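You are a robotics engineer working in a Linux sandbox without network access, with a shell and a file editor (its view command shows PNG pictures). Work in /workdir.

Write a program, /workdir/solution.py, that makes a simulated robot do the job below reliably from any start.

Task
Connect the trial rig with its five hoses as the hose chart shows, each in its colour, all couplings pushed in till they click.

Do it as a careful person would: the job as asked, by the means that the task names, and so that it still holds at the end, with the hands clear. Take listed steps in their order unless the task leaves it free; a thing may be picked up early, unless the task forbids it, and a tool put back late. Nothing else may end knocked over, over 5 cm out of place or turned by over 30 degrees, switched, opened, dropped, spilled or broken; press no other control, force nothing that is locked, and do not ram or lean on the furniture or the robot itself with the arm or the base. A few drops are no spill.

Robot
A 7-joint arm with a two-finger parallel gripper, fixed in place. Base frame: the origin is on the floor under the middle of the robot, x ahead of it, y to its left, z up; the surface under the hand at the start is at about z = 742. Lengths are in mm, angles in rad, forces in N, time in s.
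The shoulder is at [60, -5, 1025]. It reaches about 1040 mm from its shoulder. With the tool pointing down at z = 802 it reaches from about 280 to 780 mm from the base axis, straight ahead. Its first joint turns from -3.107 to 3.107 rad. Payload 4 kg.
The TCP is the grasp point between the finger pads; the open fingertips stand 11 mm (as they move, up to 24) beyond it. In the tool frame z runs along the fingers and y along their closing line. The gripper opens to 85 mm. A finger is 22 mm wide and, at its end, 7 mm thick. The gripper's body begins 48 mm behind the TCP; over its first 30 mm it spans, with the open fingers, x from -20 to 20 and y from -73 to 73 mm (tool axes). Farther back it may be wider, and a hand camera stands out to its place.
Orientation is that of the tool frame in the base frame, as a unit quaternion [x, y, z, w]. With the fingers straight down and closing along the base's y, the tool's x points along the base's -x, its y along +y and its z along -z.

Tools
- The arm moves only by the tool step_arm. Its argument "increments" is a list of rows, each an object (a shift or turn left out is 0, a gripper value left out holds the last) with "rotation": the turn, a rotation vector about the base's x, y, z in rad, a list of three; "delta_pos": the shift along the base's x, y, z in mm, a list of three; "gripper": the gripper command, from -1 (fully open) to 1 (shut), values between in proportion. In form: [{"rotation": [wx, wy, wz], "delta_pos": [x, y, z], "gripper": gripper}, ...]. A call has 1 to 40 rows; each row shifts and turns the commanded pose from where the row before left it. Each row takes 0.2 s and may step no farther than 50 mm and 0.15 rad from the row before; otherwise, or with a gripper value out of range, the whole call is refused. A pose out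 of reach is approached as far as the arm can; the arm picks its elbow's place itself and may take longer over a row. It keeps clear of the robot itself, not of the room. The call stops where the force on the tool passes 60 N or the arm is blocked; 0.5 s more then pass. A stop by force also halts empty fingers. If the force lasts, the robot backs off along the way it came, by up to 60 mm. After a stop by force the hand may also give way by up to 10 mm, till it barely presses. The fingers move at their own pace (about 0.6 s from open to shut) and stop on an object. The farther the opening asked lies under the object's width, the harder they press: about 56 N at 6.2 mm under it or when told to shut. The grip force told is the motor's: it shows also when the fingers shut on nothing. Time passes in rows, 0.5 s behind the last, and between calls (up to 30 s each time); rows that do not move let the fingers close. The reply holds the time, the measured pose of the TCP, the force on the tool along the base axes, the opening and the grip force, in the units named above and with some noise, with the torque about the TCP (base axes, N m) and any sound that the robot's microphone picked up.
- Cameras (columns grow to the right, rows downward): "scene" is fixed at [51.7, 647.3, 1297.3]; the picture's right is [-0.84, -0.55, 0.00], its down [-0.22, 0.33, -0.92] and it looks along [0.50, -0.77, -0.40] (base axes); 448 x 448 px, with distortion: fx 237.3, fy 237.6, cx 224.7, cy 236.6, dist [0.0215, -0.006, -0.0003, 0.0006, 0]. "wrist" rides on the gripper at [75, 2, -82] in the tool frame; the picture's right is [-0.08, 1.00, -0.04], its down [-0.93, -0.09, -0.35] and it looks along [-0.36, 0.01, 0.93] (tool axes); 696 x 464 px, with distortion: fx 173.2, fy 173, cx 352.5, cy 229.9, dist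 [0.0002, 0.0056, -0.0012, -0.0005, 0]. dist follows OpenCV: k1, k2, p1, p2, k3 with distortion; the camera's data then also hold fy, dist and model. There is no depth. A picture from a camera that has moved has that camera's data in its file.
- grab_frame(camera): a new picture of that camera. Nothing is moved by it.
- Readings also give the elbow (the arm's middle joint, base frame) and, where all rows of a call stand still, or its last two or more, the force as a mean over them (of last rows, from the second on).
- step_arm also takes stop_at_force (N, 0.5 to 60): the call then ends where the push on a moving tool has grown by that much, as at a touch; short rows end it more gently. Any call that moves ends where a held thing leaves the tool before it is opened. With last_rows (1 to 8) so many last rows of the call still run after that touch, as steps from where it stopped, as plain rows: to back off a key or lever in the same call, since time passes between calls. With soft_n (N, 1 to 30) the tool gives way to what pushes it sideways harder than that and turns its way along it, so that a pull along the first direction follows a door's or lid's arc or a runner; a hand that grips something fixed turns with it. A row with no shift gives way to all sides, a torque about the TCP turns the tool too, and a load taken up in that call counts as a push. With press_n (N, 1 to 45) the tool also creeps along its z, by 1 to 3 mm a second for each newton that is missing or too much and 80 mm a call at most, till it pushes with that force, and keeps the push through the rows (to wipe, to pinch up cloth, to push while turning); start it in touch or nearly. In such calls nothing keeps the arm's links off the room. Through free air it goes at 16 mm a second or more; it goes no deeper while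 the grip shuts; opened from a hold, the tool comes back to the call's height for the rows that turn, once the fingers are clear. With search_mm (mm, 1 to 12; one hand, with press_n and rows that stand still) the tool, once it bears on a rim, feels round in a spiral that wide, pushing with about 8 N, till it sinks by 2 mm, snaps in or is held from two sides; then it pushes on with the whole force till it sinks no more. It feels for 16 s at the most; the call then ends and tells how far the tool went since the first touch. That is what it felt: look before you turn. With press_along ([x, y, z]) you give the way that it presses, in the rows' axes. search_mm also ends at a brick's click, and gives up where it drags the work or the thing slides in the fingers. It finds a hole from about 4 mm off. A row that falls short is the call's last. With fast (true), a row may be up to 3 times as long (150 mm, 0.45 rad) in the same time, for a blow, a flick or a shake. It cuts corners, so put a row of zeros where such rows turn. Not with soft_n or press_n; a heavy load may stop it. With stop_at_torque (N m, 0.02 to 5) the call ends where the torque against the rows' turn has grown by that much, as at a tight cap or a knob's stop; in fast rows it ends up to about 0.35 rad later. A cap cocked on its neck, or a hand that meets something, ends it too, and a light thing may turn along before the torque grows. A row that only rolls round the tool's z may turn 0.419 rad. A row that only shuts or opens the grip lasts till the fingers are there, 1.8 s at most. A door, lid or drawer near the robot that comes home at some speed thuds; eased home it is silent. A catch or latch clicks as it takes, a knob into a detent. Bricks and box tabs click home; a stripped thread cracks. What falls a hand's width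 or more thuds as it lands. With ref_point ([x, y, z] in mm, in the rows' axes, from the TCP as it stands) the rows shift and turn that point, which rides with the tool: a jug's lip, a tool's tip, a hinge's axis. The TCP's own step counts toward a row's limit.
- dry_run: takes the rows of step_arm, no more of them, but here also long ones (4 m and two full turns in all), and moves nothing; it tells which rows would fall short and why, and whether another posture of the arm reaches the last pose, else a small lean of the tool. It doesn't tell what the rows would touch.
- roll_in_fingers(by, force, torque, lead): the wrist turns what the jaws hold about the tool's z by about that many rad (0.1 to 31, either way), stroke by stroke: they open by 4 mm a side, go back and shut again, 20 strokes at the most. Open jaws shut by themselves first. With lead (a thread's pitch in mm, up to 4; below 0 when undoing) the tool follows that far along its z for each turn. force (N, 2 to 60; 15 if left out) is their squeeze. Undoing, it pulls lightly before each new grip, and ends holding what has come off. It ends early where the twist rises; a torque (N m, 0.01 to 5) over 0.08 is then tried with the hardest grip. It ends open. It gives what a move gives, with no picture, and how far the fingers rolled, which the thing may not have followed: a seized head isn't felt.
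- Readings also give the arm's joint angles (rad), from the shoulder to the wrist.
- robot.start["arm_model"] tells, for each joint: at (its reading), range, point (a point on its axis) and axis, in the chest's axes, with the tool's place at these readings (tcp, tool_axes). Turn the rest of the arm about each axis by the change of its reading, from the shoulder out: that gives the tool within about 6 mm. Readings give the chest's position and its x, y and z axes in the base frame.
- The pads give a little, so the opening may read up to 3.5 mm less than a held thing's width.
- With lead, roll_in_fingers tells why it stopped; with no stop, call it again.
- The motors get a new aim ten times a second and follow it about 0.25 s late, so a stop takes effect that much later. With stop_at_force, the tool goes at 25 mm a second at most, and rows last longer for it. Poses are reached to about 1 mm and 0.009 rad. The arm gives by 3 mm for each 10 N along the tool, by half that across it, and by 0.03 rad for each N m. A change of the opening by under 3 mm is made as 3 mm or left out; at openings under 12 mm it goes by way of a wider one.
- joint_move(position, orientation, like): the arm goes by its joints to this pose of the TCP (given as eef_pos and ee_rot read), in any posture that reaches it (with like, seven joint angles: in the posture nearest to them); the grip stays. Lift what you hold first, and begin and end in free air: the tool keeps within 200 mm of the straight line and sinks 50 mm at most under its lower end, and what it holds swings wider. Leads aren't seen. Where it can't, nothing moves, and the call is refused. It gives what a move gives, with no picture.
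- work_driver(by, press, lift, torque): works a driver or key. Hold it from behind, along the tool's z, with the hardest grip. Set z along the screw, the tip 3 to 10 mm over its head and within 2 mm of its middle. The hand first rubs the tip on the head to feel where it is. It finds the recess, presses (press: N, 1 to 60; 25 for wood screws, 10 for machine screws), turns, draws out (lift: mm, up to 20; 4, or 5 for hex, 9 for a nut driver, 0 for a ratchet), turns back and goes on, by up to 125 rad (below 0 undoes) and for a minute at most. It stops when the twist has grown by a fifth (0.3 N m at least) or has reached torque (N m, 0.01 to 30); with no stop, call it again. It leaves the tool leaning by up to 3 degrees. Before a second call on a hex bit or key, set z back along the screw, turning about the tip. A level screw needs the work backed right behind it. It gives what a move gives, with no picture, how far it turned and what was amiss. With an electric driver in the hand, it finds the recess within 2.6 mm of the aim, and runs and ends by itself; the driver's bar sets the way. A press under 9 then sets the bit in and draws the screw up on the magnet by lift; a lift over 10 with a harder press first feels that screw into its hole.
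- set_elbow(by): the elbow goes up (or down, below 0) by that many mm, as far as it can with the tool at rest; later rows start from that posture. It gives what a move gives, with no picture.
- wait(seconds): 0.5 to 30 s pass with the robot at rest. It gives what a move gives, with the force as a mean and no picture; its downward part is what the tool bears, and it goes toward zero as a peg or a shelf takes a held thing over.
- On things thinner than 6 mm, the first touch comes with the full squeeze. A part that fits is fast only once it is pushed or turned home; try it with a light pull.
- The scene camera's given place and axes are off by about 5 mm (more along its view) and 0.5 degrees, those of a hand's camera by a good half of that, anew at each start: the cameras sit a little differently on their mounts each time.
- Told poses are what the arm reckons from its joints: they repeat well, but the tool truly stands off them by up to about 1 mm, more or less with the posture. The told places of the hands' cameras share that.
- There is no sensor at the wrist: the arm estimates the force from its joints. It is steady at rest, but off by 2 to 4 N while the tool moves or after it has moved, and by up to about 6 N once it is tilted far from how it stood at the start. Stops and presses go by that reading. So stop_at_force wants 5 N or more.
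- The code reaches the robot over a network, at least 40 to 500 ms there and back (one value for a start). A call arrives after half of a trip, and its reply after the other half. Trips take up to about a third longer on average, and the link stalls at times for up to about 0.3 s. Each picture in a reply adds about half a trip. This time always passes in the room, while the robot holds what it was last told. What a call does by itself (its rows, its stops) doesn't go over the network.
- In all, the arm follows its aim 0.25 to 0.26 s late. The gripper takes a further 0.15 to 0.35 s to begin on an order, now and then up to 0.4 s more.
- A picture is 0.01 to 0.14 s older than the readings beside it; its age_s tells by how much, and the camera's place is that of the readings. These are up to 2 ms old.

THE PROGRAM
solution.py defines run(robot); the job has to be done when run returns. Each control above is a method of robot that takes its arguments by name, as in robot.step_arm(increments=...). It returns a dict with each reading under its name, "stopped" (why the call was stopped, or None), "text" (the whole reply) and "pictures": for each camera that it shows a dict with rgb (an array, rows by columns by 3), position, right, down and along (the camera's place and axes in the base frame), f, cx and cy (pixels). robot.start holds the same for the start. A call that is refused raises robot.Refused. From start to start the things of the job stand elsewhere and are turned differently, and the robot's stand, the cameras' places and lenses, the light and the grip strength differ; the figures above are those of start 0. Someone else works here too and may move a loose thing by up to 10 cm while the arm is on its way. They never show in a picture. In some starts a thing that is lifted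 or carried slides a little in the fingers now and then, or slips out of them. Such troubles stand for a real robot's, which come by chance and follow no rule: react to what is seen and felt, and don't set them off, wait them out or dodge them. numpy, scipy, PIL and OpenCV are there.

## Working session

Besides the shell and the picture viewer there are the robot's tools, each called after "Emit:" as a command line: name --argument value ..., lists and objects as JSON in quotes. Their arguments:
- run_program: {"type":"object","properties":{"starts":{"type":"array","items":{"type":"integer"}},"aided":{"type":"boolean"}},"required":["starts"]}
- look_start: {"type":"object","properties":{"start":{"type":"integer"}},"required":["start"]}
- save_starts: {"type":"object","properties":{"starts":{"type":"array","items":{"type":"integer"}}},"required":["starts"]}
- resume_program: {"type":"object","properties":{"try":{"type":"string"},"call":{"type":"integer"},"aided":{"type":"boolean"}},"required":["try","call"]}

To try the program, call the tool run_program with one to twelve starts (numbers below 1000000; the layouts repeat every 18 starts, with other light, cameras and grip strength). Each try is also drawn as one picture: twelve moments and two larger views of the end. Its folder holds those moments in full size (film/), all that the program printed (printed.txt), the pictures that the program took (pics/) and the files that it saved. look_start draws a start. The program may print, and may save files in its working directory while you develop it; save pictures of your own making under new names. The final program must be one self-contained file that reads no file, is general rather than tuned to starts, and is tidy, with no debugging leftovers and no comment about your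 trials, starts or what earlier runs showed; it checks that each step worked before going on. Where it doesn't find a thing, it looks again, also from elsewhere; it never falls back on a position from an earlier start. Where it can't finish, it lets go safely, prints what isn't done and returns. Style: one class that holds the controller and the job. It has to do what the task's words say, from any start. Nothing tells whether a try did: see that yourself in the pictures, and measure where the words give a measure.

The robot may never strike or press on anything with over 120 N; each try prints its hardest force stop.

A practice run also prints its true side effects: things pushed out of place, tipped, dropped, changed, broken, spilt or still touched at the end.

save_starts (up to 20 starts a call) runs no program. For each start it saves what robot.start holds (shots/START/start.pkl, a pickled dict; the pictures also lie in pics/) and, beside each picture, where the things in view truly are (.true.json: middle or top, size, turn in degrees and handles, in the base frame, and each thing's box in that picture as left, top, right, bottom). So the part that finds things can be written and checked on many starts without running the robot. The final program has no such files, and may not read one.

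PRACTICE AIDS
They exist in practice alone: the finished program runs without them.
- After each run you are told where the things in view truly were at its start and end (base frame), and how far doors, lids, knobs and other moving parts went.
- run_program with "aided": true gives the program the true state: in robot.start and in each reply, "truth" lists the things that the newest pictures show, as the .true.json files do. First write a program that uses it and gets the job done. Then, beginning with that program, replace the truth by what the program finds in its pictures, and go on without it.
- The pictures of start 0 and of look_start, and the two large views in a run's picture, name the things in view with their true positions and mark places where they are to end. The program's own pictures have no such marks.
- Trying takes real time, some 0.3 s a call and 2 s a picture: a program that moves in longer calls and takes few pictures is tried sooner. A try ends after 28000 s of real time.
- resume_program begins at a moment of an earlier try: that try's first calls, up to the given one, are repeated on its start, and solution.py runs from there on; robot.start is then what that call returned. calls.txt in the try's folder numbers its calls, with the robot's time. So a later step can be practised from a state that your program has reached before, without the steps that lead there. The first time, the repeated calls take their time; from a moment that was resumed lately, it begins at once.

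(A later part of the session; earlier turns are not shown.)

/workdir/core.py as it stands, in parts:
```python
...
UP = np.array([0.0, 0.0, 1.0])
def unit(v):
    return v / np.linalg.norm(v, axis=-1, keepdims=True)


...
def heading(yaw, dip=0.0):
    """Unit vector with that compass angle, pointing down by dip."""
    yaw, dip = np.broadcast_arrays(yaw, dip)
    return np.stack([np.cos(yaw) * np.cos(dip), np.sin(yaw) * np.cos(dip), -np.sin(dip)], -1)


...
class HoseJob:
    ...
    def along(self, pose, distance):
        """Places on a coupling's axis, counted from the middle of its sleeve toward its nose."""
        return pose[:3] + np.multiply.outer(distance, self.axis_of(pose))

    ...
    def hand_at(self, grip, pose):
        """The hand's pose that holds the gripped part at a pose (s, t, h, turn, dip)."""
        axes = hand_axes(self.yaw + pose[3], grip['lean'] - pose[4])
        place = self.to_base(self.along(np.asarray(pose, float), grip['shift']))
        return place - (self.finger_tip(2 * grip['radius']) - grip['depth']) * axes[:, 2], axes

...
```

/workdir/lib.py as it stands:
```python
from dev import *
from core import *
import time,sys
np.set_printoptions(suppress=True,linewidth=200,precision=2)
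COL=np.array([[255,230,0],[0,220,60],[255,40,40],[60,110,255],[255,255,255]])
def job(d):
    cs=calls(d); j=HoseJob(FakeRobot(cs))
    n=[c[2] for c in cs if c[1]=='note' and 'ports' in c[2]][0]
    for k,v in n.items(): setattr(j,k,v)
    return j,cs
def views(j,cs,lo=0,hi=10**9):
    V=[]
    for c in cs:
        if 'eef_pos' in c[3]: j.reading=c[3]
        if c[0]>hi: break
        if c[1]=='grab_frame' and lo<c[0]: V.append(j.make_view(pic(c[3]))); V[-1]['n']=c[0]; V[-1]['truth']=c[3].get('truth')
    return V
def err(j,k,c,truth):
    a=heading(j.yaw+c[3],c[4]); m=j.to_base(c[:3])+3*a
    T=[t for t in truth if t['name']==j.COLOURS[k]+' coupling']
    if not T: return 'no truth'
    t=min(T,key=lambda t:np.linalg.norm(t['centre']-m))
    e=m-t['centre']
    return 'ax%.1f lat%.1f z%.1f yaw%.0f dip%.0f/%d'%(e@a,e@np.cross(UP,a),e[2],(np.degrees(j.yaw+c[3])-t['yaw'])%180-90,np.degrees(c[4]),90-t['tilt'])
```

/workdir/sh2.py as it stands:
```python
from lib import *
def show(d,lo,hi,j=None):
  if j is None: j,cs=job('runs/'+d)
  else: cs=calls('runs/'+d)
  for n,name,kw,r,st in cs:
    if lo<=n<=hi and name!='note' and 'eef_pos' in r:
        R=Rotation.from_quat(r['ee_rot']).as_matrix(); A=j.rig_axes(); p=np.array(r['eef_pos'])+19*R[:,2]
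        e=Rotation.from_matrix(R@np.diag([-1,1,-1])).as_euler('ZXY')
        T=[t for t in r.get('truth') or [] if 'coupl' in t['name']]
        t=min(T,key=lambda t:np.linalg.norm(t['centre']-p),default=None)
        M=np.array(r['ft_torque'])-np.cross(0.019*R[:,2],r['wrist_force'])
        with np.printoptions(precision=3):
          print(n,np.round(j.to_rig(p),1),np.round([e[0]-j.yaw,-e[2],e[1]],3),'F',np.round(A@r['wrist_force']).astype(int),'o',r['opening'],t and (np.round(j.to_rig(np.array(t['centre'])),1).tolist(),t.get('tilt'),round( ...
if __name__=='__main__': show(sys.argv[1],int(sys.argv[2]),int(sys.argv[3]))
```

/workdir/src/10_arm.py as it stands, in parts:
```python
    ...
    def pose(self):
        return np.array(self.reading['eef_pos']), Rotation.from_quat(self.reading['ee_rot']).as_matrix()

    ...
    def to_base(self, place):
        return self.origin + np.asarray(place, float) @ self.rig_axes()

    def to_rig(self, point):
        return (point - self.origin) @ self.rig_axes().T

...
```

```bash
cd /workdir && cat > t16.py <<'E'
from lib import *
import glob
def st(j,r):
    R=Rotation.from_quat(r['ee_rot']).as_matrix(); p=np.array(r['eef_pos'])+19*R[:,2]
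    e=Rotation.from_matrix(R@np.diag([-1,1,-1])).as_euler('ZXY')
    t=min([t for t in r['truth'] if 'coupl' in t['name']],key=lambda t:np.linalg.norm(t['centre']-p))
    q=j.to_rig(np.array(t['centre'])); l=(t['centre']-np.array(r['eef_pos']))@R
    return 't%.0f h%.0f ti%d pi%.2f x%.0f d%.0f'%(q[1],q[2],t['tilt'],-e[2],-l[0],23.5-l[2])
lim=int(sys.argv[2])
for d in sorted(glob.glob('runs/%s*'%sys.argv[1])):
    j,cs=job(d); C={c[0]:c for c in cs if c[1]!='note'}
    for c in cs:
        if c[1]=='note' and 'plug' in c[2]:
            P=[C[n] for n in range(c[2]['plug']+1,c[0]+1)]
            S=[x for x in P if 'search_mm' in x[2]]; H=[x for x in P if 'push_home' in x[4]]
            if S and (len(H)>lim or len(S)>1):
                print(d[10:],c[2]['plug'],'p%d'%c[2]['port'],'n%d'%len(H),'|',st(j,C[c[2]['plug']][3])[8:],'|',st(j,C[S[0][0]-1][3]),'|',st(j,S[0][3]))
E
python3 t16.py 016 14; python3 sh2.py 016_start2 280 300 | cut -c1-110 | awk 'NR%2';  python3 sh2.py 016_start10 324 348 | cut -c1-110 | awk 'NR%2'
```

```text
tart10 311 p0 n30 | i90 pi0.31 x7 d2 | t30 h41 ti90 pi0.31 x7 d2 | t15 h40 ti86 pi0.24 x7 d2
tart12 125 p4 n52 | i90 pi0.30 x5 d3 | t32 h37 ti90 pi0.30 x6 d2 | t21 h42 ti79 pi0.28 x5 d1
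tart12 359 p5 n15 | i85 pi0.30 x6 d3 | t32 h38 ti85 pi0.30 x6 d4 | t20 h41 ti84 pi0.28 x6 d3
tart12 409 p0 n26 | i90 pi0.40 x5 d2 | t31 h38 ti90 pi0.40 x5 d1 | t20 h41 ti83 pi0.40 x3 d0
tart12 472 p3 n20 | i90 pi0.50 x7 d-1 | t32 h37 ti90 pi0.50 x8 d-2 | t19 h37 ti92 pi0.50 x7 d-1
tart12 561 p6 n48 | ti90 pi0.40 x5 d1 | t33 h37 ti90 pi0.40 x4 d2 | t20 h37 ti94 pi0.38 x3 d-1
tart12 646 p6 n61 | i90 pi0.60 x3 d-1 | t33 h36 ti90 pi0.60 x3 d-1 | t20 h32 ti106 pi0.60 x2 d-2
tart12 748 p6 n45 | ti104 pi0.60 x5 d2 | t32 h37 ti96 pi0.46 x6 d3 | t26 h10 ti104 pi0.45 x-21 d-21
tart13 211 p2 n27 | i90 pi0.30 x5 d2 | t32 h36 ti89 pi0.30 x3 d0 | t18 h40 ti87 pi0.26 x3 d1
tart2 264 p4 n50 | i87 pi0.60 x6 d-2 | t32 h39 ti89 pi0.63 x6 d-2 | t19 h34 ti102 pi0.62 x7 d-1
tart2 403 p1 n33 | i90 pi0.60 x5 d-2 | t32 h39 ti90 pi0.60 x4 d-1 | t19 h34 ti103 pi0.59 x5 d0
tart2 475 p2 n19 | i90 pi0.41 x5 d2 | t32 h38 ti91 pi0.41 x4 d1 | t19 h43 ti79 pi0.40 x4 d-1
tart2 587 p0 n18 | ti90 pi0.41 x5 d2 | t32 h39 ti90 pi0.41 x4 d1 | t19 h43 ti79 pi0.41 x3 d1
tart2 676 p3 n47 | i89 pi0.60 x9 d-4 | t33 h30 ti54 pi0.67 x3 d-9 | t13 h28 ti25 pi0.53 x-3 d-10
tart3 192 p1 n72 | i90 pi0.30 x4 d3 | t32 h37 ti96 pi0.30 x4 d2 | t14 h39 ti90 pi0.27 x2 d0
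tart3 395 p2 n57 | i90 pi0.40 x4 d2 | t32 h38 ti91 pi0.40 x5 d2 | t13 h38 ti91 pi0.38 x-0 d-2
280 [270.7  25.6  31.7] [ 0.002  0.569 -0.   ] F [-1 35  0] o 15.9 ([270.8, 17.9, 33.1], 108, -4)  
282 [270.9  25.1  30.7] [ 0.002  0.634 -0.003] F [ 1 33  2] o 15.9 ([270.8, 17.9, 32.1], 109, -4)  
284 [271.   24.8  30.3] [0.001 0.69  0.003] F [ 0 36  2] o 15.9 ([270.8, 17.9, 32.1], 110, -4)  
286 [270.9  24.6  29.8] [0.    0.752 0.004] F [ 1 33  6] o 15.9 ([270.8, 17.9, 32.1], 111, -5)  
288 [271.3  24.2  31.1] [ 0.005  0.654 -0.001] F [-1 34 -3] o 15.9 ([270.8, 17.9, 32.1], 108, -4)  
290 [271.   24.1  31.4] [-0.002  0.613 -0.003] F [-2 35 -2] o 15.9 ([270.8, 17.9, 33.1], 108, -4)  
292 [270.9  24.   32.4] [-0.002  0.545 -0.   ] F [ 2 37 -1] o 15.9 ([270.8, 17.9, 33.1], 106, -4)  
294 [271.   23.6  32.7] [ 0.004  0.512 -0.004] F [ 1 35 -1] o 15.9 ([270.8, 17.9, 34.1], 105, -4)  
296 [270.8  22.9  32. ] [-0.004  0.6    0.003] F [ 1 35  2] o 15.9 ([270.8, 17.9, 33.1], 106, -4)  
298 [271.   22.8  31.7] [-0.002  0.613 -0.003] F [ 3 44  2] o 15.9 ([270.8, 17.9, 33.1], 106, -4)  
300 [270.9  22.1  32. ] [0.    0.571 0.   ] F [ 1 45  3] o 15.9 ([270.8, 17.9, 33.1], 106, -4)  
324 [ 0.7 21.1 39.7] [ 0.006  0.295 -0.005] F [ 6 25  3] o 15.6 ([0.7, 14.2, 39.4], 90, 1)  
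326 [ 0.6 21.  40.4] [0.004 0.269 0.009] F [ 4 28  3] o 15.6 ([0.7, 13.2, 39.4], 88, 1)  
328 [ 0.4 20.6 40.5] [-0.005  0.249  0.004] F [ 3 26  5] o 15.6 ([0.7, 13.2, 39.4], 88, 0)  
330 [ 0.6 20.5 39.4] [ 0.003  0.295 -0.003] F [4 7 4] o 15.6 ([0.7, 13.2, 38.4], 90, 1)  
332 [ 0.5 20.5 39.4] [-0.001  0.297 -0.002] F [ 6 17  4] o 15.6 ([0.7, 13.2, 38.4], 90, 0)  
334 [ 0.5 20.4 39.4] [0.002 0.289 0.005] F [ 5 26  4] o 15.6 ([0.7, 13.2, 38.4], 90, 1)  
336 [ 0.5 20.1 38.9] [-0.002  0.315  0.004] F [ 2 25  5] o 15.6 ([0.7, 13.2, 38.4], 92, 0)  
338 [ 0.4 20.1 38.5] [-0.006  0.339  0.007] F [-1  0  1] o 15.6 ([0.7, 13.2, 38.4], 92, 0)  the arm was bloc
340 [ 0.7 20.  37.8] [ 0.001  0.384 -0.001] F [ 3 13  4] o 15.6 ([0.7, 13.2, 38.4], 93, 0)  
342 [ 0.9 20.  37.8] [ 0.004  0.384 -0.003] F [ 6 23  5] o 15.6 ([0.7, 13.2, 38.4], 93, 1)  
344 [ 0.8 20.  37.6] [0.    0.399 0.005] F [ 4 26  6] o 15.6 ([0.7, 13.2, 38.4], 93, 0)  
346 [ 0.3 18.7 39.7] [-0.006  0.321 -0.004] F [ 2 28  6] o 15.6 ([0.7, 11.2, 39.4], 88, 0)  
348 [ 0.2 16.2 39. ] [0.001 0.334 0.001] F [1 3 4] o 15.6 ([0.7, 9.2, 39.4], 89, 1)  
```

```bash
cd /workdir
cat > t17.py <<'E'
from lib import *
import glob
def load(j,p,R,e):
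    z=R[:,2]; w=p-j.hand_length*z; f=unit(w-e); m=np.cross(z,heading(j.yaw))*(j.hand_length+19)/1000
    return 8.6/np.maximum(np.abs(unit(np.cross(f,z))@m),np.abs(f@m))
for d in sorted(glob.glob('runs/%s*'%sys.argv[1])):
    j,cs=job(d); C={c[0]:c for c in cs if c[1]!='note'}; out=[]
    for c in cs:
        if c[1]=='note' and 'plug' in c[2]:
            H=[C[n] for n in range(c[2]['plug']+1,c[0]+1) if 'push_home' in C[n][4]]
            if not H: continue
            r=H[0][3]; j.reading=r; p,R=j.pose(); e=np.array(r['elbow']); ax=unit(p-j.hand_length*R[:,2]-j.shoulder)
            up=unit(UP-ax*ax[2]); sw=np.arctan2((e-j.shoulder)@np.cross(ax,up),(e-j.shoulder)@up)
            A=np.arange(-1.2,1.21,0.1); E=j.shoulder+Rotation.from_rotvec((A-sw)[:,None]*ax).apply(e-j.shoulder); L=load(j,p,R,E)
            out.append('p%d:%d(%.1f)'%(c[2]['port'],load(j,p,R,e),sw))
            if d[-2:]=='10' and len(out)in(2,5) or d[-2:]=='15' and len(out) in (7,9): print(c[2]['port'],np.round(L[::2]),np.round(r['joint angles'],2))
    print(d[10:],' '.join(out))
print(j.hand_length)
E
python3 t17.py 016
```

```text
tart1 p4:41(0.4) p1:32(0.5) p2:34(0.5) p5:49(0.4) p0:29(0.7) p3:37(0.6) p6:44(0.5) p8:53(0.5) p9:44(0.6) p7:42(0.6)
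4 [36. 36. 34. 31. 28. 28. 41. 70. 50. 40. 34. 31. 28.] [-0.25  1.11 -1.21  1.9  -1.61 -1.11 -1.61]
0 [28. 28. 30. 32. 36. 44. 44. 39. 35. 32. 30. 29. 28.] [ 0.41  1.25 -1.14  1.24 -1.73 -1.29 -1.59]
tart10 p1:29(1.0) p4:30(1.0) p2:30(0.9) p5:31(1.0) p0:28(1.1) p0:28(1.1) p0:33(1.0)
tart11 p4:49(0.4) p1:36(0.5) p1:41(0.3)
tart12 p4:51(0.3) p4:68(-0.0) p1:39(0.4) p2:37(0.5) p5:43(0.5) p0:32(0.6) p3:52(0.3) p6:59(0.4) p6:38(0.2) p6:238(-0.1)
tart13 p4:43(0.4) p1:33(0.5) p2:33(0.6) p5:40(0.5) p0:29(0.7) p3:49(0.4) p6:44(0.5) p8:54(0.6) p9:37(0.7) p9:42(0.7)
tart14 p4:43(0.5) p1:35(0.5) p2:35(0.6) p5:46(0.5) p0:32(0.7) p3:48(0.4) p6:49(0.5) p8:38(0.6) p9:31(0.7) p9:29(0.7) p9:38(0.7) p9:85(0.7)
8 [33. 37. 43. 48. 39. 31. 27. 32. 42. 52. 42. 36. 32.] [-0.55  0.92 -0.9   1.83 -1.88 -0.71 -1.06]
9 [30. 33. 37. 45. 54. 39. 29. 28. 31. 35. 38. 41. 40.] [-0.82  1.   -1.02  1.78 -1.88 -0.77 -0.78]
tart15 p4:42(0.4) p1:34(0.5) p2:33(0.6) p5:43(0.5) p0:31(0.7) p3:38(0.6) p8:47(0.7) p6:37(0.7) p9:38(0.8) p7:40(0.7)
tart2 p4:47(0.3) p4:75(-0.0) p1:72(0.0) p2:41(0.5) p5:78(0.3) p0:34(0.5) p3:73(0.1)
tart3 p1:36(0.6) p1:49(0.3) p4:54(0.4) p2:44(0.4) p2:57(0.3) p5:89(0.1)
tart5 
tart6 
tart7 p4:48(0.5) p1:49(0.3) p2:38(0.6) p5:43(0.6) p0:33(0.7) p3:53(0.4) p6:43(0.6) p8:31(0.7) p9:133(0.3) p7:39(0.7)
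309.5003231016084
```

```bash
cd /workdir && cat > t18.py <<'E'
from lib import *
import glob
E=[]
for d in sorted(glob.glob('runs/%s*'%sys.argv[1])):
    j,cs=job(d); C={c[0]:c for c in cs if c[1]!='note'}; e=[]
    for c in cs:
        if c[1]=='note' and 'take' in c[2] and 'width' in c[2]['grip']:
            g=c[2]['grip']
            if g['end']['port'] is not None or g['pose'][2]>12 or g['radius']<8: continue
            pitch=g['lean']-g['pose'][4]; d0=min(8.0,(max(j.along(g['pose'],g['shift'])[2],g['radius'])-11*abs(np.sin(pitch)))/np.cos(pitch))
            h=j.hand_at(dict(g,depth=d0),g['pose']); r=C[c[0]-1][3]; r2=C[c[0]][3]
            er=(np.array(r['eef_pos'])-h[0])@h[1]
            R=Rotation.from_quat(r2['ee_rot']).as_matrix(); p=np.array(r2['eef_pos'])
            t=min([t for t in r2['truth'] if 'coupl' in t['name']],key=lambda t:np.linalg.norm(t['centre']-p-19*R[:,2]))
            ih=(t['centre']-p)@R-(j.to_base(j.along(g['pose'],3))-j.hand_at(g,g['pose'])[0])@h[1]
            e.append(np.r_[er,r['wrist_force'][2],ih[[0,2]]])
            if g['end']['colour']==0 and g['pose'][1]<45: print('  Y',d[10:],c[0],np.round(g['pose'],1),g['shift'],round(g['lean'],1),round(g['opening']),np.round(e[-1],1),g['width'])
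    print(d[10:],np.round(np.median(e,0),1),np.round(np.std(e,0),1)); E+=e
E
python3 t18.py 016
```

```text
  Y tart1 439 [62.9 29.2  8.1 -0.1  0. ] -6 0.4 30 [-0.6 -0.7 -0.4  3.  -1.7 -0.1] 16.0
tart1 [-0.1 -0.2 -0.7  2.6 -0.  -0.7] [0.7 0.7 0.2 1.  0.8 0.3]
  Y tart10 378 [91.7 27.7  8.2 -0.5  0. ] -14 0.6 24 [-1.5  1.  -7.3 18.  -0.7  1.4] 5.7
tart10 [-0.5  0.2 -1.7  5.8  0.5 -1.3] [0.7 0.6 1.8 4.1 0.9 1. ]
tart11 [ 0.5 -0.2 -1.2  4.2 -1.3 -0.1] [0.3 0.2 0.1 1.5 0.9 0.7]
  Y tart12 472 [60.5 24.7  8.1 -0.   0. ] -6 0.5 30 [-0.1 -0.1  0.1  0.   0.9  0.3] 16.3
tart12 [-0.1 -0.3  0.1  1.   0.6  0.5] [0.4 0.5 0.4 0.8 0.5 0.4]
  Y tart13 367 [48.5 25.2  8.1  0.3  0. ] -6 0.5 30 [-0.1  0.1  0.3 -0.5  1.   0.2] 16.1
tart13 [ 0.1 -0.   0.1  0.9  0.5  0.5] [0.4 0.6 0.3 1.2 0.8 0.3]
  Y tart14 400 [75.9 25.8  8.3 -0.2 -0. ] -3 0.5 20 [ 3.3  0.  -2.5 11.2 -2.9  0.6] 16.0
tart14 [ 0.1  0.  -0.3  1.1  0.7 -0. ] [1.1 1.9 0.6 2.9 1.2 0.4]
  Y tart15 370 [73.  28.   8.5 -0.1 -0. ] -3 0.5 20 [-4.5  2.3 -9.1  8.   8.5  2.9] 0.0
  Y tart15 398 [75.  26.8  9.7 -0.2 -0.1] -14 0.5 30 [-1.5  0.8  2.5  1.1  3.5  3.3] 16.4
tart15 [-0.2  0.2  0.3  0.   1.2  0.4] [1.2 0.7 2.5 2.1 2.1 1. ]
  Y tart2 676 [81.2 31.4  9.  -0.4  0.1] -9 0.7 30 [ 0.4  0.3 -0.9  7.5  0.3  0.8] 15.9
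tart2 [-0.1  0.1 -0.7  1.4  0.4 -0.9] [0.4 0.4 0.3 2.1 0.4 0.5]
tart3 [-0.1 -0.1  0.1  0.6  0.9  0.3] [0.3 0.7 0.2 0.7 0.5 0.4]
tart5 [-0.2  0.  -0.4 -0.2  0.5 -0.7] [0. 0. 0. 0. 0. 0.]
tart6 [-0.9  0.2 -1.6  4.   1.  -1.6] [0. 0. 0. 0. 0. 0.]
  Y tart7 336 [47.5 29.   8.1  0.2  0. ] -6 0.5 30 [-0.5  0.6 -0.3  0.4 -1.8  2. ] 16.8
tart7 [ 0.1  0.1 -0.3  1.  -0.3  0.7] [0.5 0.4 0.6 1.2 0.8 0.5]
```

```bash
cd /workdir && ls && wc -l src/* && cat src/00_head.py src/10_arm.py
```

```text
build.py
core.py
dev.py
devc.py
e1.py
e2.py
e3.py
ed.py
exp.py
exp_head.py
ih.py
lg.sh
lib.py
mkres.py
pics
pv.py
rec.py
runs
sh.py
sh2.py
shots
solution.py
src
start0
state.py
sv.py
t1.py
t10.py
t11.py
t12.py
t13.py
t14.py
t15.py
t16.py
t17.py
t18.py
t2.py
t3.py
t4.py
t5.py
t6.py
t7.py
t8.py
t9.py
tq.py
v
   41 src/00_head.py
  156 src/10_arm.py
  133 src/20_rig.py
   47 src/30_chart.py
  257 src/40_see.py
   71 src/50_grip.py
  131 src/60_hand.py
  134 src/70_plan.py
  970 total
"""Connect the trial rig with its five hoses as the hose chart shows.

Lengths are in mm and angles in rad. Places on the bench are given in the rig's
frame (s, t, h): s runs along the row of ports from left to right, t from the
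ports' faces toward the robot, and h up from the bench.
"""
import itertools

import cv2
import numpy as np
from scipy import ndimage
from scipy.optimize import least_squares
from scipy.signal import find_peaks
from scipy.spatial import cKDTree
from scipy.spatial.transform import Rotation

UP = np.array([0.0, 0.0, 1.0])


def unit(v):
    return v / np.linalg.norm(v, axis=-1, keepdims=True)


def wrap(angle):
    return (angle + np.pi) % (2 * np.pi) - np.pi


def heading(yaw, dip=0.0):
    """Unit vector with that compass angle, pointing down by dip."""
    yaw, dip = np.broadcast_arrays(yaw, dip)
    return np.stack([np.cos(yaw) * np.cos(dip), np.sin(yaw) * np.cos(dip), -np.sin(dip)], -1)


def hand_axes(yaw, pitch, roll=0.0):
    """Tool axes with the fingers down, leaning ahead by pitch and to the left by roll."""
    return Rotation.from_euler('ZXY', [yaw, roll, -pitch]).as_matrix() @ np.diag([-1.0, 1.0, -1.0])


class HoseJob:
    """The controller and the job."""

    BENCH_GUESS = 740.0
    PORT_HEIGHT, UNIT_SIZE = 38.5, 72.0
    RING_RADIUS, BORE_RADIUS = 12.0, 4.0
    PORTS = 10
    COLOURS = ('yellow', 'green', 'red', 'blue', 'white')
    HUES = (275, 226, 349, 126)
    CHART_DISTANCE = 380.0
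    BRASS, BENCH, SEEN = 5, 6, 7
    SLEEVE_RADIUS, SLEEVE_HALF, NOSE, TAIL = 8.1, 12.0, 26.0, 20.0
    OUTLINE = np.array([[22.5, 16, 6, 0, -6, -15], [3.5, 3.5, 8.5, 8.5, 8.5, 4.5]])
    WIDE, MOST_TURN, LEG_GAP, ROUNDS = 85.0, 1.8, 62.0, 40
    PUSHES = (35.0, 45.0)
    CARRY_HEIGHT, HOP_HEIGHT = 310.0, 78.0
    HOSE_LENGTH, HOSE_RADIUS = 312.0, 3.0
    CELL, STRIDE = 2.0, 6.0
    LEVELS = np.arange(-30.0, 86.0, 2.0)
    POSTURE = [-0.3, 0.3, -0.8, 1.9, -2.65, -0.8, -0.6]

    def __init__(self, robot):
        self.robot = robot
        self.reading = robot.start
        self.aim = self.pose()
        model = robot.start['arm_model']
        joints = np.array(model['point'])
        self.shoulder = joints[1] + robot.start['chest position']
        self.arm_length = np.linalg.norm(joints[3] - joints[1]) + np.linalg.norm(joints[5] - joints[3])
        self.hand_length = np.linalg.norm(joints[5] - model['tcp'])
        position, axes = self.pose()
        picture = robot.start['pictures']['wrist']
        self.eye = (picture['position'] - position) @ axes
        self.focal = picture['f']
        self.eye_error = np.zeros(6)
        self.origin, self.yaw = np.array([0.0, 0.0, self.BENCH_GUESS]), 0.0
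        self.ports = self.links = self.plan = self.bench_colour = self.bench_span = None
        self.ends, self.bodies = [], {}
        self.clicked, self.misses, self.parked = set(), [], []
        self.click_heard = self.doubted = False
        self.best_lean = 0.25
        self.random = np.random.default_rng(0)

    # ------------------------------------------------------------------ arm

    def pose(self):
        return np.array(self.reading['eef_pos']), Rotation.from_quat(self.reading['ee_rot']).as_matrix()

    def step(self, rows, **options):
        """Run rows and keep track of the commanded pose. Returns whether they ran to their end."""
        self.reading = self.robot.step_arm(increments=rows, **options)
        self.click_heard |= 'snap' in str(self.reading.get('heard'))
        arrived = not self.reading['stopped'] and 'out of reach' not in self.reading['text']
        position, axes = self.aim
        for row in rows:
            position = position + row.get('delta_pos', 0.0)
            axes = Rotation.from_rotvec(row.get('rotation', [0, 0, 0])).as_matrix() @ axes
        self.aim = (position, axes) if arrived and 'press_n' not in options else self.pose()
        return arrived

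    def move(self, *path, pace=35.0, opening=None, **options):
        """Go through (position, axes) poses in straight lines, pace mm a row. Returns whether the hand got there."""
        rows, (position, axes) = [], self.aim
        for goal, goal_axes in path:
            shift, turn = goal - position, Rotation.from_matrix(goal_axes @ axes.T).as_rotvec()
            count = int(max(1, np.ceil(np.linalg.norm(shift) / pace), np.ceil(np.linalg.norm(turn) / 0.13)))
            rows += [{'delta_pos': (shift / count).tolist(), 'rotation': (turn / count).tolist()} for _ in range(count)]
            position, axes = goal, goal_axes
        if opening is not None:
            rows[0]['gripper'] = 1 - opening / 42.5
        return all(self.step(rows[first:first + 40], **options) for first in range(0, len(rows), 40))

    def set_opening(self, opening):
        self.step([{'gripper': 1 - opening / 42.5}])

    def spare_reach(self, position, axes):
        wrist = position - self.hand_length * axes[:, 2]
        return self.arm_length - np.linalg.norm(wrist - self.shoulder)

    def take_posture(self):
        """Turn the wrist over if need be, so that its last joint is far from its stops while it faces the rig."""
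        for x, y, h, pitch in ((400, 100, 360, 0.4), (480, 100, 400, 0.9), (500, 100, 420, 1.3), (420, -100, 400, 0.6)):
            position, axes = np.array([x, y, self.origin[2] + h]), hand_axes(0.0, pitch)
            for _ in range(2):
                *_, twist, bend, _ = self.reading['joint angles']
                if bend < 0 or np.cos(twist) < 0:
                    return
                try:
                    self.reading = self.robot.joint_move(position=position.tolist(), like=self.POSTURE,
                                                         orientation=Rotation.from_matrix(axes).as_quat().tolist())
                    self.aim = self.pose()
                except self.robot.Refused:
                    self.move((position, axes))

    # --------------------------------------------------------------- camera

    def rig_axes(self):
        return np.array([heading(self.yaw - np.pi / 2), -heading(self.yaw), UP])

    def to_base(self, place):
        return self.origin + np.asarray(place, float) @ self.rig_axes()

    def to_rig(self, point):
        return (point - self.origin) @ self.rig_axes().T

    def shoot(self):
        return self.make_view(self.robot.grab_frame(camera='wrist')['pictures']['wrist'])

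    def make_view(self, picture):
        told = Rotation.from_matrix(np.array([picture['right'], picture['down'], picture['along']])).as_matrix()
        view = {'rgb': np.asarray(picture['rgb'], np.float32), 'told': (np.array(picture['position']), told),
                'lens': np.array([[picture['f'], 0, picture['cx']], [0, picture.get('fy', picture['f']), picture['cy']],
                                  [0, 0, 1]]), 'dist': np.array(picture.get('dist', np.zeros(5)), float),
                'hand': self.pose(), 'opening': self.reading['opening']}
        return self.mounted(view, self.eye_error)

    @staticmethod
    def mounted(view, error):
        """The view with the error of the camera's mount (shift and turn in its own axes) taken out."""
        position, axes = view['told']
        return dict(view, at=position + error[:3] @ axes, axes=Rotation.from_rotvec(error[3:]).as_matrix() @ axes)

    @staticmethod
    def project(view, points):
        """Pixels of points; those far outside the field of view land far outside the picture."""
        local = (points - view['at']) @ view['axes'].T
        depth = np.maximum(local[..., 2], 1e-3)
        x, y = local[..., 0] / depth, local[..., 1] / depth
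        r2 = x * x + y * y
        k1, k2, p1, p2, k3 = view['dist']
        gain = 1 + r2 * (k1 + r2 * (k2 + r2 * k3))
        lens = view['lens']
        u = lens[0, 0] * (x * gain + 2 * p1 * x * y + p2 * (r2 + 2 * x * x)) + lens[0, 2]
        v = lens[1, 1] * (y * gain + 2 * p2 * x * y + p1 * (r2 + 2 * y * y)) + lens[1, 2]
        return np.stack([np.where(r2 < 2.6, u, -99.0), np.where(r2 < 2.6, v, -99.0)], -1)

    @staticmethod
    def cast(view, pixels, point, normal=UP):
        """Where the rays through pixels meet a plane."""
        flat = cv2.undistortPoints(np.asarray(pixels, float).reshape(-1, 1, 2), view['lens'], view['dist'])[:, 0]
        rays = np.column_stack([flat, np.ones(len(flat))]) @ view['axes']
        return view['at'] + rays * ((point - view['at']) @ normal / (rays @ normal))[:, None]

    @staticmethod
    def sample(image, pixels, outside=0.0):
        """Values of an image at a two-dimensional array of pixels."""
        return cv2.remap(image, pixels.astype(np.float32), None, cv2.INTER_LINEAR, borderValue=(outside,) * 4)

    def look_from(self, place, turn=0.0, pitch=0.0, roll=0.0, opening=None):
        """Take a picture with the camera at a place of the rig's frame."""
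        while True:
            axes = hand_axes(self.yaw + turn, pitch, roll)
            position = self.to_base(place) - axes @ self.eye
            if self.spare_reach(position, axes) > 15:
                break
            place = self.to_rig(self.to_base(place) + 10 * unit((self.shoulder - position) * [1, 1, 0]))
        self.move((position, axes), opening=opening)
        return self.shoot()
```

```bash
cd /workdir && cat src/40_see.py
```

```text
    # ---------------------------------------------------------------- hoses

    @staticmethod
    def finger_tip(opening):
        """How far the fingertips stand beyond the TCP."""
        return np.interp(opening, [0, 16, 32, 50, 70, 85], [23.5, 23.5, 23.0, 21.0, 16.0, 10.0])

    def clear_of_hand(self, view):
        """Mask of the pixels that the gripper doesn't hide."""
        rows, columns = view['rgb'].shape[:2]
        pixels = np.stack(np.meshgrid(np.arange(1.5, columns, 4), np.arange(1.5, rows, 4)), -1)
        position, axes = view['hand']
        points = self.cast(view, pixels, position + 11 * axes[:, 0], axes[:, 0])
        ahead = (points - view['at']) @ view['axes'][2] > 0
        _, y, z = ((points - position) @ axes).T
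        y, back, half = np.abs(y), self.finger_tip(view['opening']) - z, view['opening'] / 2
        hand = (z < -42) | ((back > -2) & (y > 0.62 * half - 1) & ((y < half + 17) | (back > 36)))
        clear = np.uint8(~(hand & ahead)).reshape(pixels.shape[:2])
        clear = cv2.resize(cv2.erode(clear, np.ones((3, 3))), (columns, rows), interpolation=cv2.INTER_NEAREST)
        clear[:3] = 0
        return clear.astype(np.float32)

    def classify(self, view):
        """Add to a view how much each pixel looks like each hose, like brass and like the bench.

        Hues are taken against the bench's own colour, which takes out the cast of light and camera.
        """
        def ramp(value, low, high):
            return np.clip((value - low) / (high - low), 0, 1)

        rgb = cv2.GaussianBlur(view['rgb'], (0, 0), 0.6) + 10
        seen = self.clear_of_hand(view)
        tint = np.log(rgb[..., [0, 2]] / rgb[..., 1:2])
        strip = np.stack(np.meshgrid(np.arange(-150, self.ports[-1] + 250, 6), np.arange(20, 200, 6), [0]), -1)[:, :, 0]
        pixels = self.project(view, self.to_base(strip))
        on_bench = self.sample(seen, pixels) > 0.99
        if on_bench.sum() > 50:
            self.bench_colour = np.median(self.sample(np.dstack([tint, rgb[..., 0]]), pixels)[on_bench], 0)
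        tint -= self.bench_colour[:2]
        strength, hue = cv2.cartToPolar(tint[..., 0].copy(), tint[..., 1].copy(), angleInDegrees=True)
        lit = ramp(rgb.max(-1), 40, 65)

        def hued(middle, width, low, high, soft=10):
            return ramp(np.abs((hue - middle + 180) % 360 - 180), width + soft, width) * ramp(strength, low, high) * lit

        light = rgb[..., 0] / self.bench_colour[2]
        pale = np.minimum(rgb[..., 0], 1.15 * rgb[..., 1])
        ground = cv2.medianBlur(np.uint8(np.clip(pale, 0, 255)), 61).astype(np.float32)
        ground = np.maximum(ground, 0.9 * self.bench_colour[2])
        white = (ramp(pale / ground, 1.12, 1.34) * ramp(strength, 0.46, 0.34)
                 * ramp(tint[..., 0] - tint[..., 1], -0.04, 0.05))
        gloss = 10 * np.clip(light - 1.5, -0.4, 0.6)  # yellow and brass are close in hue, but yellow is brighter
        yellow, green, red, blue = self.HUES
        maps = [hued(yellow + gloss, 11, 0.28, 0.5, 8) * (1 - white), hued(green, 22, 0.2, 0.55),
                hued(red, 22, 0.25, 0.7), hued(blue, 24, 0.13, 0.34), white, hued(303 + gloss, 14, 0.25, 0.55),
                ramp(strength, 0.16, 0.1) * ramp(light, 0.45, 0.6), np.ones_like(seen)]
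        view['maps'] = (np.dstack(maps) * seen[..., None]).astype(np.float32)
        return view

    def carve(self, views, low, high):
        """Rebuild the hoses over the bench from s = low to high out of several views.

        Returns the grid's corner, a volume per colour that is high inside that hose, and a map of the bare bench.
        """
        corner = np.array([low, -80.0, self.LEVELS[0]])
        s, t = np.meshgrid(np.arange(low, high, self.CELL), np.arange(corner[1], 410, self.CELL))
        sheets = []
        for view in views:
            maps = view['maps'].copy()
            maps[..., self.BRASS] = maps[..., self.SEEN] - maps[..., :self.BENCH].max(-1)
            lookup = cv2.initUndistortRectifyMap(view['lens'], view['dist'], None, view['lens'], maps.shape[1::-1],
                                                 cv2.CV_32FC2)[0]
            lookup[np.linalg.norm(lookup - view['lens'][:2, 2], axis=-1) > 1.35 * view['lens'][0, 0]] = -9
            sheets.append([self.sample(np.ascontiguousarray(half), lookup) for half in np.dsplit(maps, 2)])
        volumes, bench = np.zeros((len(self.COLOURS), len(self.LEVELS), *s.shape), np.float32), None
        for layer, level in enumerate(self.LEVELS):
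            sums = np.zeros((2, *s.shape, 4), np.float32)
            for view, halves in zip(views, sheets):
                start = self.to_base([corner[0], corner[1], level]) - view['at']
                warp = view['lens'] @ view['axes'] @ np.column_stack([*(self.CELL * self.rig_axes()[:2]), start])
                for total, half in zip(sums, halves):
                    total += cv2.warpPerspective(half, warp, s.shape[::-1], flags=cv2.INTER_LINEAR | cv2.WARP_INVERSE_MAP)
            *hits, misses, bare, seen = cv2.split(sums[0]) + cv2.split(sums[1])
            volumes[:, layer] = hits / (hits + 1.5 * misses + 0.7)
            if level == 0:
                bench = bare / np.maximum(seen, 1)
        volumes[..., (t < 4) & self.beside_rig(s)] = 0
        return corner, volumes, bench

    def coupling_score(self, views, colour, poses):
        """How well couplings with these poses (s, t, h, turn, dip) explain the views, 1 at best."""
        middle = self.to_base(poses[:, :3])
        axis = heading(self.yaw + poses[:, 3], poses[:, 4])
        half, radius = self.SLEEVE_HALF, self.SLEEVE_RADIUS
        total, weight = 0.0, 20.0
        for view in views:
            ray = unit(middle - view['at'])
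            side = np.cross(axis, ray)
            slant = np.clip((axis * ray).sum(1) / np.linalg.norm(side, axis=1), -2, 2)
            front = half + np.where(slant > 0, radius, 3.5) * slant
            rear = -half + np.where(slant > 0, 5.0, radius) * slant
            tip, end = self.NOSE + 2 * np.abs(slant), half + 5.3 * np.abs(slant)
            # along the axis, across it, weight of the hose's colour, weight of brass
            probes = [(a, b, w, 0) for a in (-9, -4.5, 0, 4.5, 9) for b, w in
                      ((0, 1), (radius - 1.4, 1), (1.4 - radius, 1), (radius + 1.6, -1), (-radius - 1.6, -1))]
            probes += [(way * (end + a), b, w, 0) for way in (-1, 1) for b in (-6, 6) for a, w in ((-2, 1), (2.5, -1))]
            probes += [(front - 2, 0, 1, 0), (rear + 2, 0, 1, 0), (front + 2.5, 0, -1, 1), (rear - 2.5, 0, -1, 1),
                       ((front + tip) / 2, 0, 0, 1.5), (tip - 2.5, 0, -1, 1.5), (tip + 3, 0, -1, -1.5),
                       (-self.TAIL - 5, 0, 1.5, 0), (-self.TAIL - 10, 0, 1.5, 0)]
            along = np.stack([np.broadcast_to(probe[0], slant.shape) for probe in probes], 1)
            across, own, brass = np.array([probe[1:] for probe in probes], float).T
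            points = middle[:, None] + along[..., None] * axis[:, None] + across[:, None] * unit(side)[:, None]
            found = self.sample(view['probe', colour], self.project(view, points))
            sharpness = np.minimum(view['lens'][0, 0] / np.linalg.norm(middle - view['at'], axis=1), 1.3) / 0.7
            sharpness = sharpness ** 2 / (1 + 0.5 * slant ** 2)
            total = total + sharpness * (found[..., 0] @ own + found[..., 1] @ brass)
            weight = weight + sharpness * (found[..., 2] @ (np.maximum(own, 0) + np.maximum(brass, 0)))
        return total / weight

    def views_of(self, views, colour, place):
        """The nearest views that show a place, made ready for coupling_score."""
        point = self.to_base(place)
        views = [view for view in sorted(views, key=lambda view: np.linalg.norm(view['at'] - point))
                 if unit(point - view['at']) @ view['axes'][2] > 0.6
                 and self.sample(view['maps'][..., self.SEEN], self.project(view, point[None, None]))[0, 0] > 0.5][:5]
        for view in views:
            if ('probe', colour) not in view:
                maps = view['maps']
                hidden = np.delete(maps[..., :self.BRASS], colour, -1).max(-1) * (1 - maps[..., self.BRASS])
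                view['probe', colour] = np.dstack([maps[..., colour], maps[..., self.BRASS],
                                                   maps[..., self.SEEN] - 0.7 * hidden])
        return views

    def refine_coupling(self, views, colour, pose, spread=1.0):
        """The best pose near a given one, and its score."""
        random = np.random.default_rng(0)
        pose, scatter = np.array(pose, float), np.diag(spread * np.array([3.0, 3.0, 3.0, 0.15, 0.15]))
        for _ in range(12):
            tries = pose + random.standard_normal((160, 5)) @ scatter.T
            best = tries[np.argsort(-self.coupling_score(views, colour, tries))[:20]]
            scatter = np.linalg.cholesky(0.7 * (best - pose).T @ (best - pose) / len(best) + 0.2 * scatter @ scatter.T)
            pose = best.mean(0)
        pose[3] = wrap(pose[3])
        return pose, self.coupling_score(views, colour, pose[None])[0]

    def find_couplings(self, views, colour, corner, volume):
        """Poses of up to two couplings of a colour, the surest first."""
        thick = ndimage.gaussian_filter(np.maximum(volume - 0.3, 0), 2.2)
        peaks = np.argwhere((thick == ndimage.maximum_filter(thick, (9, 5, 5))) & (thick > 0.15))
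        peaks = sorted(peaks, key=lambda peak: -thick[tuple(peak)])[:5]
        tries = np.array(list(itertools.product((-7, 0, 7), (-7, 0, 7), [0], np.arange(24) * np.pi / 12,
                                                (-0.4, 0, 0.4, 0.8))))
        found = []
        for peak in peaks:
            place = corner + self.CELL * peak[::-1]
            near = self.views_of(views, colour, place)
            if len(near) < 2:
                continue
            poses = tries + np.r_[place, 0, 0]
            scores = self.coupling_score(near, colour, poses)
            for _ in range(3):
                start = poses[scores.argmax()]
                found.append(self.refine_coupling(near, colour, start))
                alike = np.abs(wrap(poses[:, 3] - start[3])) < 1.0
                scores[alike & (np.linalg.norm(poses[:, :2] - start[:2], axis=1) < 12)] = -1
        kept = []
        for pose, score in sorted(found, key=lambda entry: -entry[1]):
            if score > 0.42 and all(np.linalg.norm(pose[:3] - other[:3]) > 13 for other in kept):
                kept.append(np.r_[pose, score])
        return kept

    @staticmethod
    def axis_of(pose):
        """The way that a coupling of pose (s, t, h, turn, dip) points, in the rig's frame."""
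        return heading(pose[..., 3], pose[..., 4])[..., [1, 0, 2]] * [-1, -1, 1]

    def along(self, pose, distance):
        """Places on a coupling's axis, counted from the middle of its sleeve toward its nose."""
        return pose[:3] + np.multiply.outer(distance, self.axis_of(pose))

    def trace(self, corner, volume, start, goal=None):
        """Follow a hose from one coupling's tail, to the other's if that is known. Returns poses that point to start."""
        stride, count = self.STRIDE, round(self.HOSE_LENGTH / self.STRIDE)
        volume = ndimage.gaussian_filter(volume, 0.6)
        bends = np.array(list(itertools.product(np.linspace(-0.4, 0.4, 9), (-0.15, 0, 0.15))))
        paths, merit = np.r_[self.along(start, -self.TAIL), start[3:5]][None, None], np.zeros(1)
        best, best_merit = paths[0], -np.inf
        for done in range(1, count + (1 if goal is None else 7)):
            parent = np.repeat(np.arange(len(paths)), len(bends))
            poses, bend = paths[parent, -1], np.tile(bends, (len(paths), 1))
            poses[:, 3:] += bend
            poses[:, :3] -= stride * self.axis_of(poses)
            inside = ndimage.map_coordinates(volume, ((poses[:, :3] - corner) / self.CELL).T[::-1], order=1, mode='nearest')
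            merit = merit[parent] + inside - 0.6 - 3 * (bend ** 2).sum(1) - 0.001 * np.abs(poses[:, 2] - 3)
            rank = merit
            if goal is not None:
                gap = np.linalg.norm(poses[:, :3] - self.along(goal, -self.TAIL), axis=1)
                rank = merit - 0.1 * np.maximum(gap - stride * (count + 6 - done), 0)
            order = np.argsort(-rank)
            cells = np.round(poses[order, :4] / [2.5, 2.5, 2.5, 0.2]) @ [1, 1e3, 1e6, 1e9]
            keep = order[np.sort(np.unique(cells, return_index=True)[1])[:400]]
            paths, merit = np.concatenate([paths[parent[keep]], poses[keep, None]], 1), merit[keep]
            if done >= count - (0 if goal is None else 6):
                final = merit if goal is None else merit - 0.3 * gap[keep] - 3 * self.axis_of(poses[keep]) @ self.axis_of(goal)
                if final.max() > best_merit:
                    best, best_merit = paths[final.argmax()], final.max()
        return best

    def find_hose(self, views, colour, corner, volume):
        """The ends of a hose. Each has the hose's body as balls (s, t, h, radius), counted from its own nose."""
        poses = self.find_couplings(views, colour, corner, volume)
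        if not poses:
            return []
        for pair in itertools.combinations(poses[:3], 2):
            path = self.trace(corner, volume, *pair)
            if np.linalg.norm(path[-1, :3] - self.along(pair[1], -self.TAIL)) < 10:
                whole = True
                break
        else:
            pair, whole = [pose for pose in poses[:2] if pose[5] > 0.5], False
            path = self.trace(corner, volume, poses[0])
        heads = [np.column_stack([self.along(pose, self.OUTLINE[0]), self.OUTLINE[1]]) for pose in pair]
        hose = np.column_stack([path[:, :3], np.full(len(path), self.HOSE_RADIUS)])
        body = np.vstack(heads[:1] + [hose] + [head[::-1] for head in heads[1:]])
        curl = path[-1, 3] - path[0, 3]
        return [{'colour': colour, 'pose': self.rested(pose), 'body': body[::way], 'side': way * np.copysign(1, curl),
                 'whole': whole, 'plain': whole and 1.6 < abs(curl) < 4.6, 'port': self.port_of(pose)}
                for pose, way in zip(pair, (1, -1))]

    def rested(self, pose):
        """A coupling's pose, put flat on the bench if it is seen nearly so."""
        s, t, h, turn, dip = pose[:5]
        if h < self.SLEEVE_RADIUS + self.SLEEVE_HALF * abs(dip) + 3.5 and abs(dip) < 0.25:
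            dip -= np.clip(dip, -0.06, 0.035)
            h = self.SLEEVE_RADIUS + self.SLEEVE_HALF * abs(dip)
        return np.array([s, t, h, turn, dip])

    def port_of(self, pose):
        """The port in which a coupling's nose is, or None."""
        s, t, h = self.along(pose, self.NOSE)
        port = int(np.abs(self.ports - s).argmin())
        return port if t < -3 and np.hypot(s - self.ports[port], h - self.PORT_HEIGHT) < 10 else None

    def survey(self, low, high):
        """Look over the bench from s = low to high and note how the hoses lie."""
        self.take_posture()
        stations = np.linspace(low, high, int((high - low) / 90) + 2) + self.random.uniform(-20, 20)
        views = [self.look_from([s, 265, 250], pitch=0.05, opening=self.WIDE) for s in stations[::2]]
        views += [self.look_from([s, 115, 240], pitch=-0.1) for s in stations[1::2][::-1]]
        views = [self.classify(view) for view in views]
        corner, volumes, bench = self.carve(views, low - 200, high + 300)
        s, t = (corner[k] + self.CELL * np.arange(bench.shape[1 - k]) for k in (0, 1))
        self.bench_span = np.sort(np.r_[s[bench[(t > 30) & (t < 220)].mean(0) > 0.5], self.ports])[[0, -1]]
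        volumes[..., (s < self.bench_span[0]) | (s > self.bench_span[1])] = 0
        self.ends = [end for colour, volume in enumerate(volumes) for end in self.find_hose(views, colour, corner, volume)]
        self.bodies = {end['colour']: end['body'] for end in self.ends}
```

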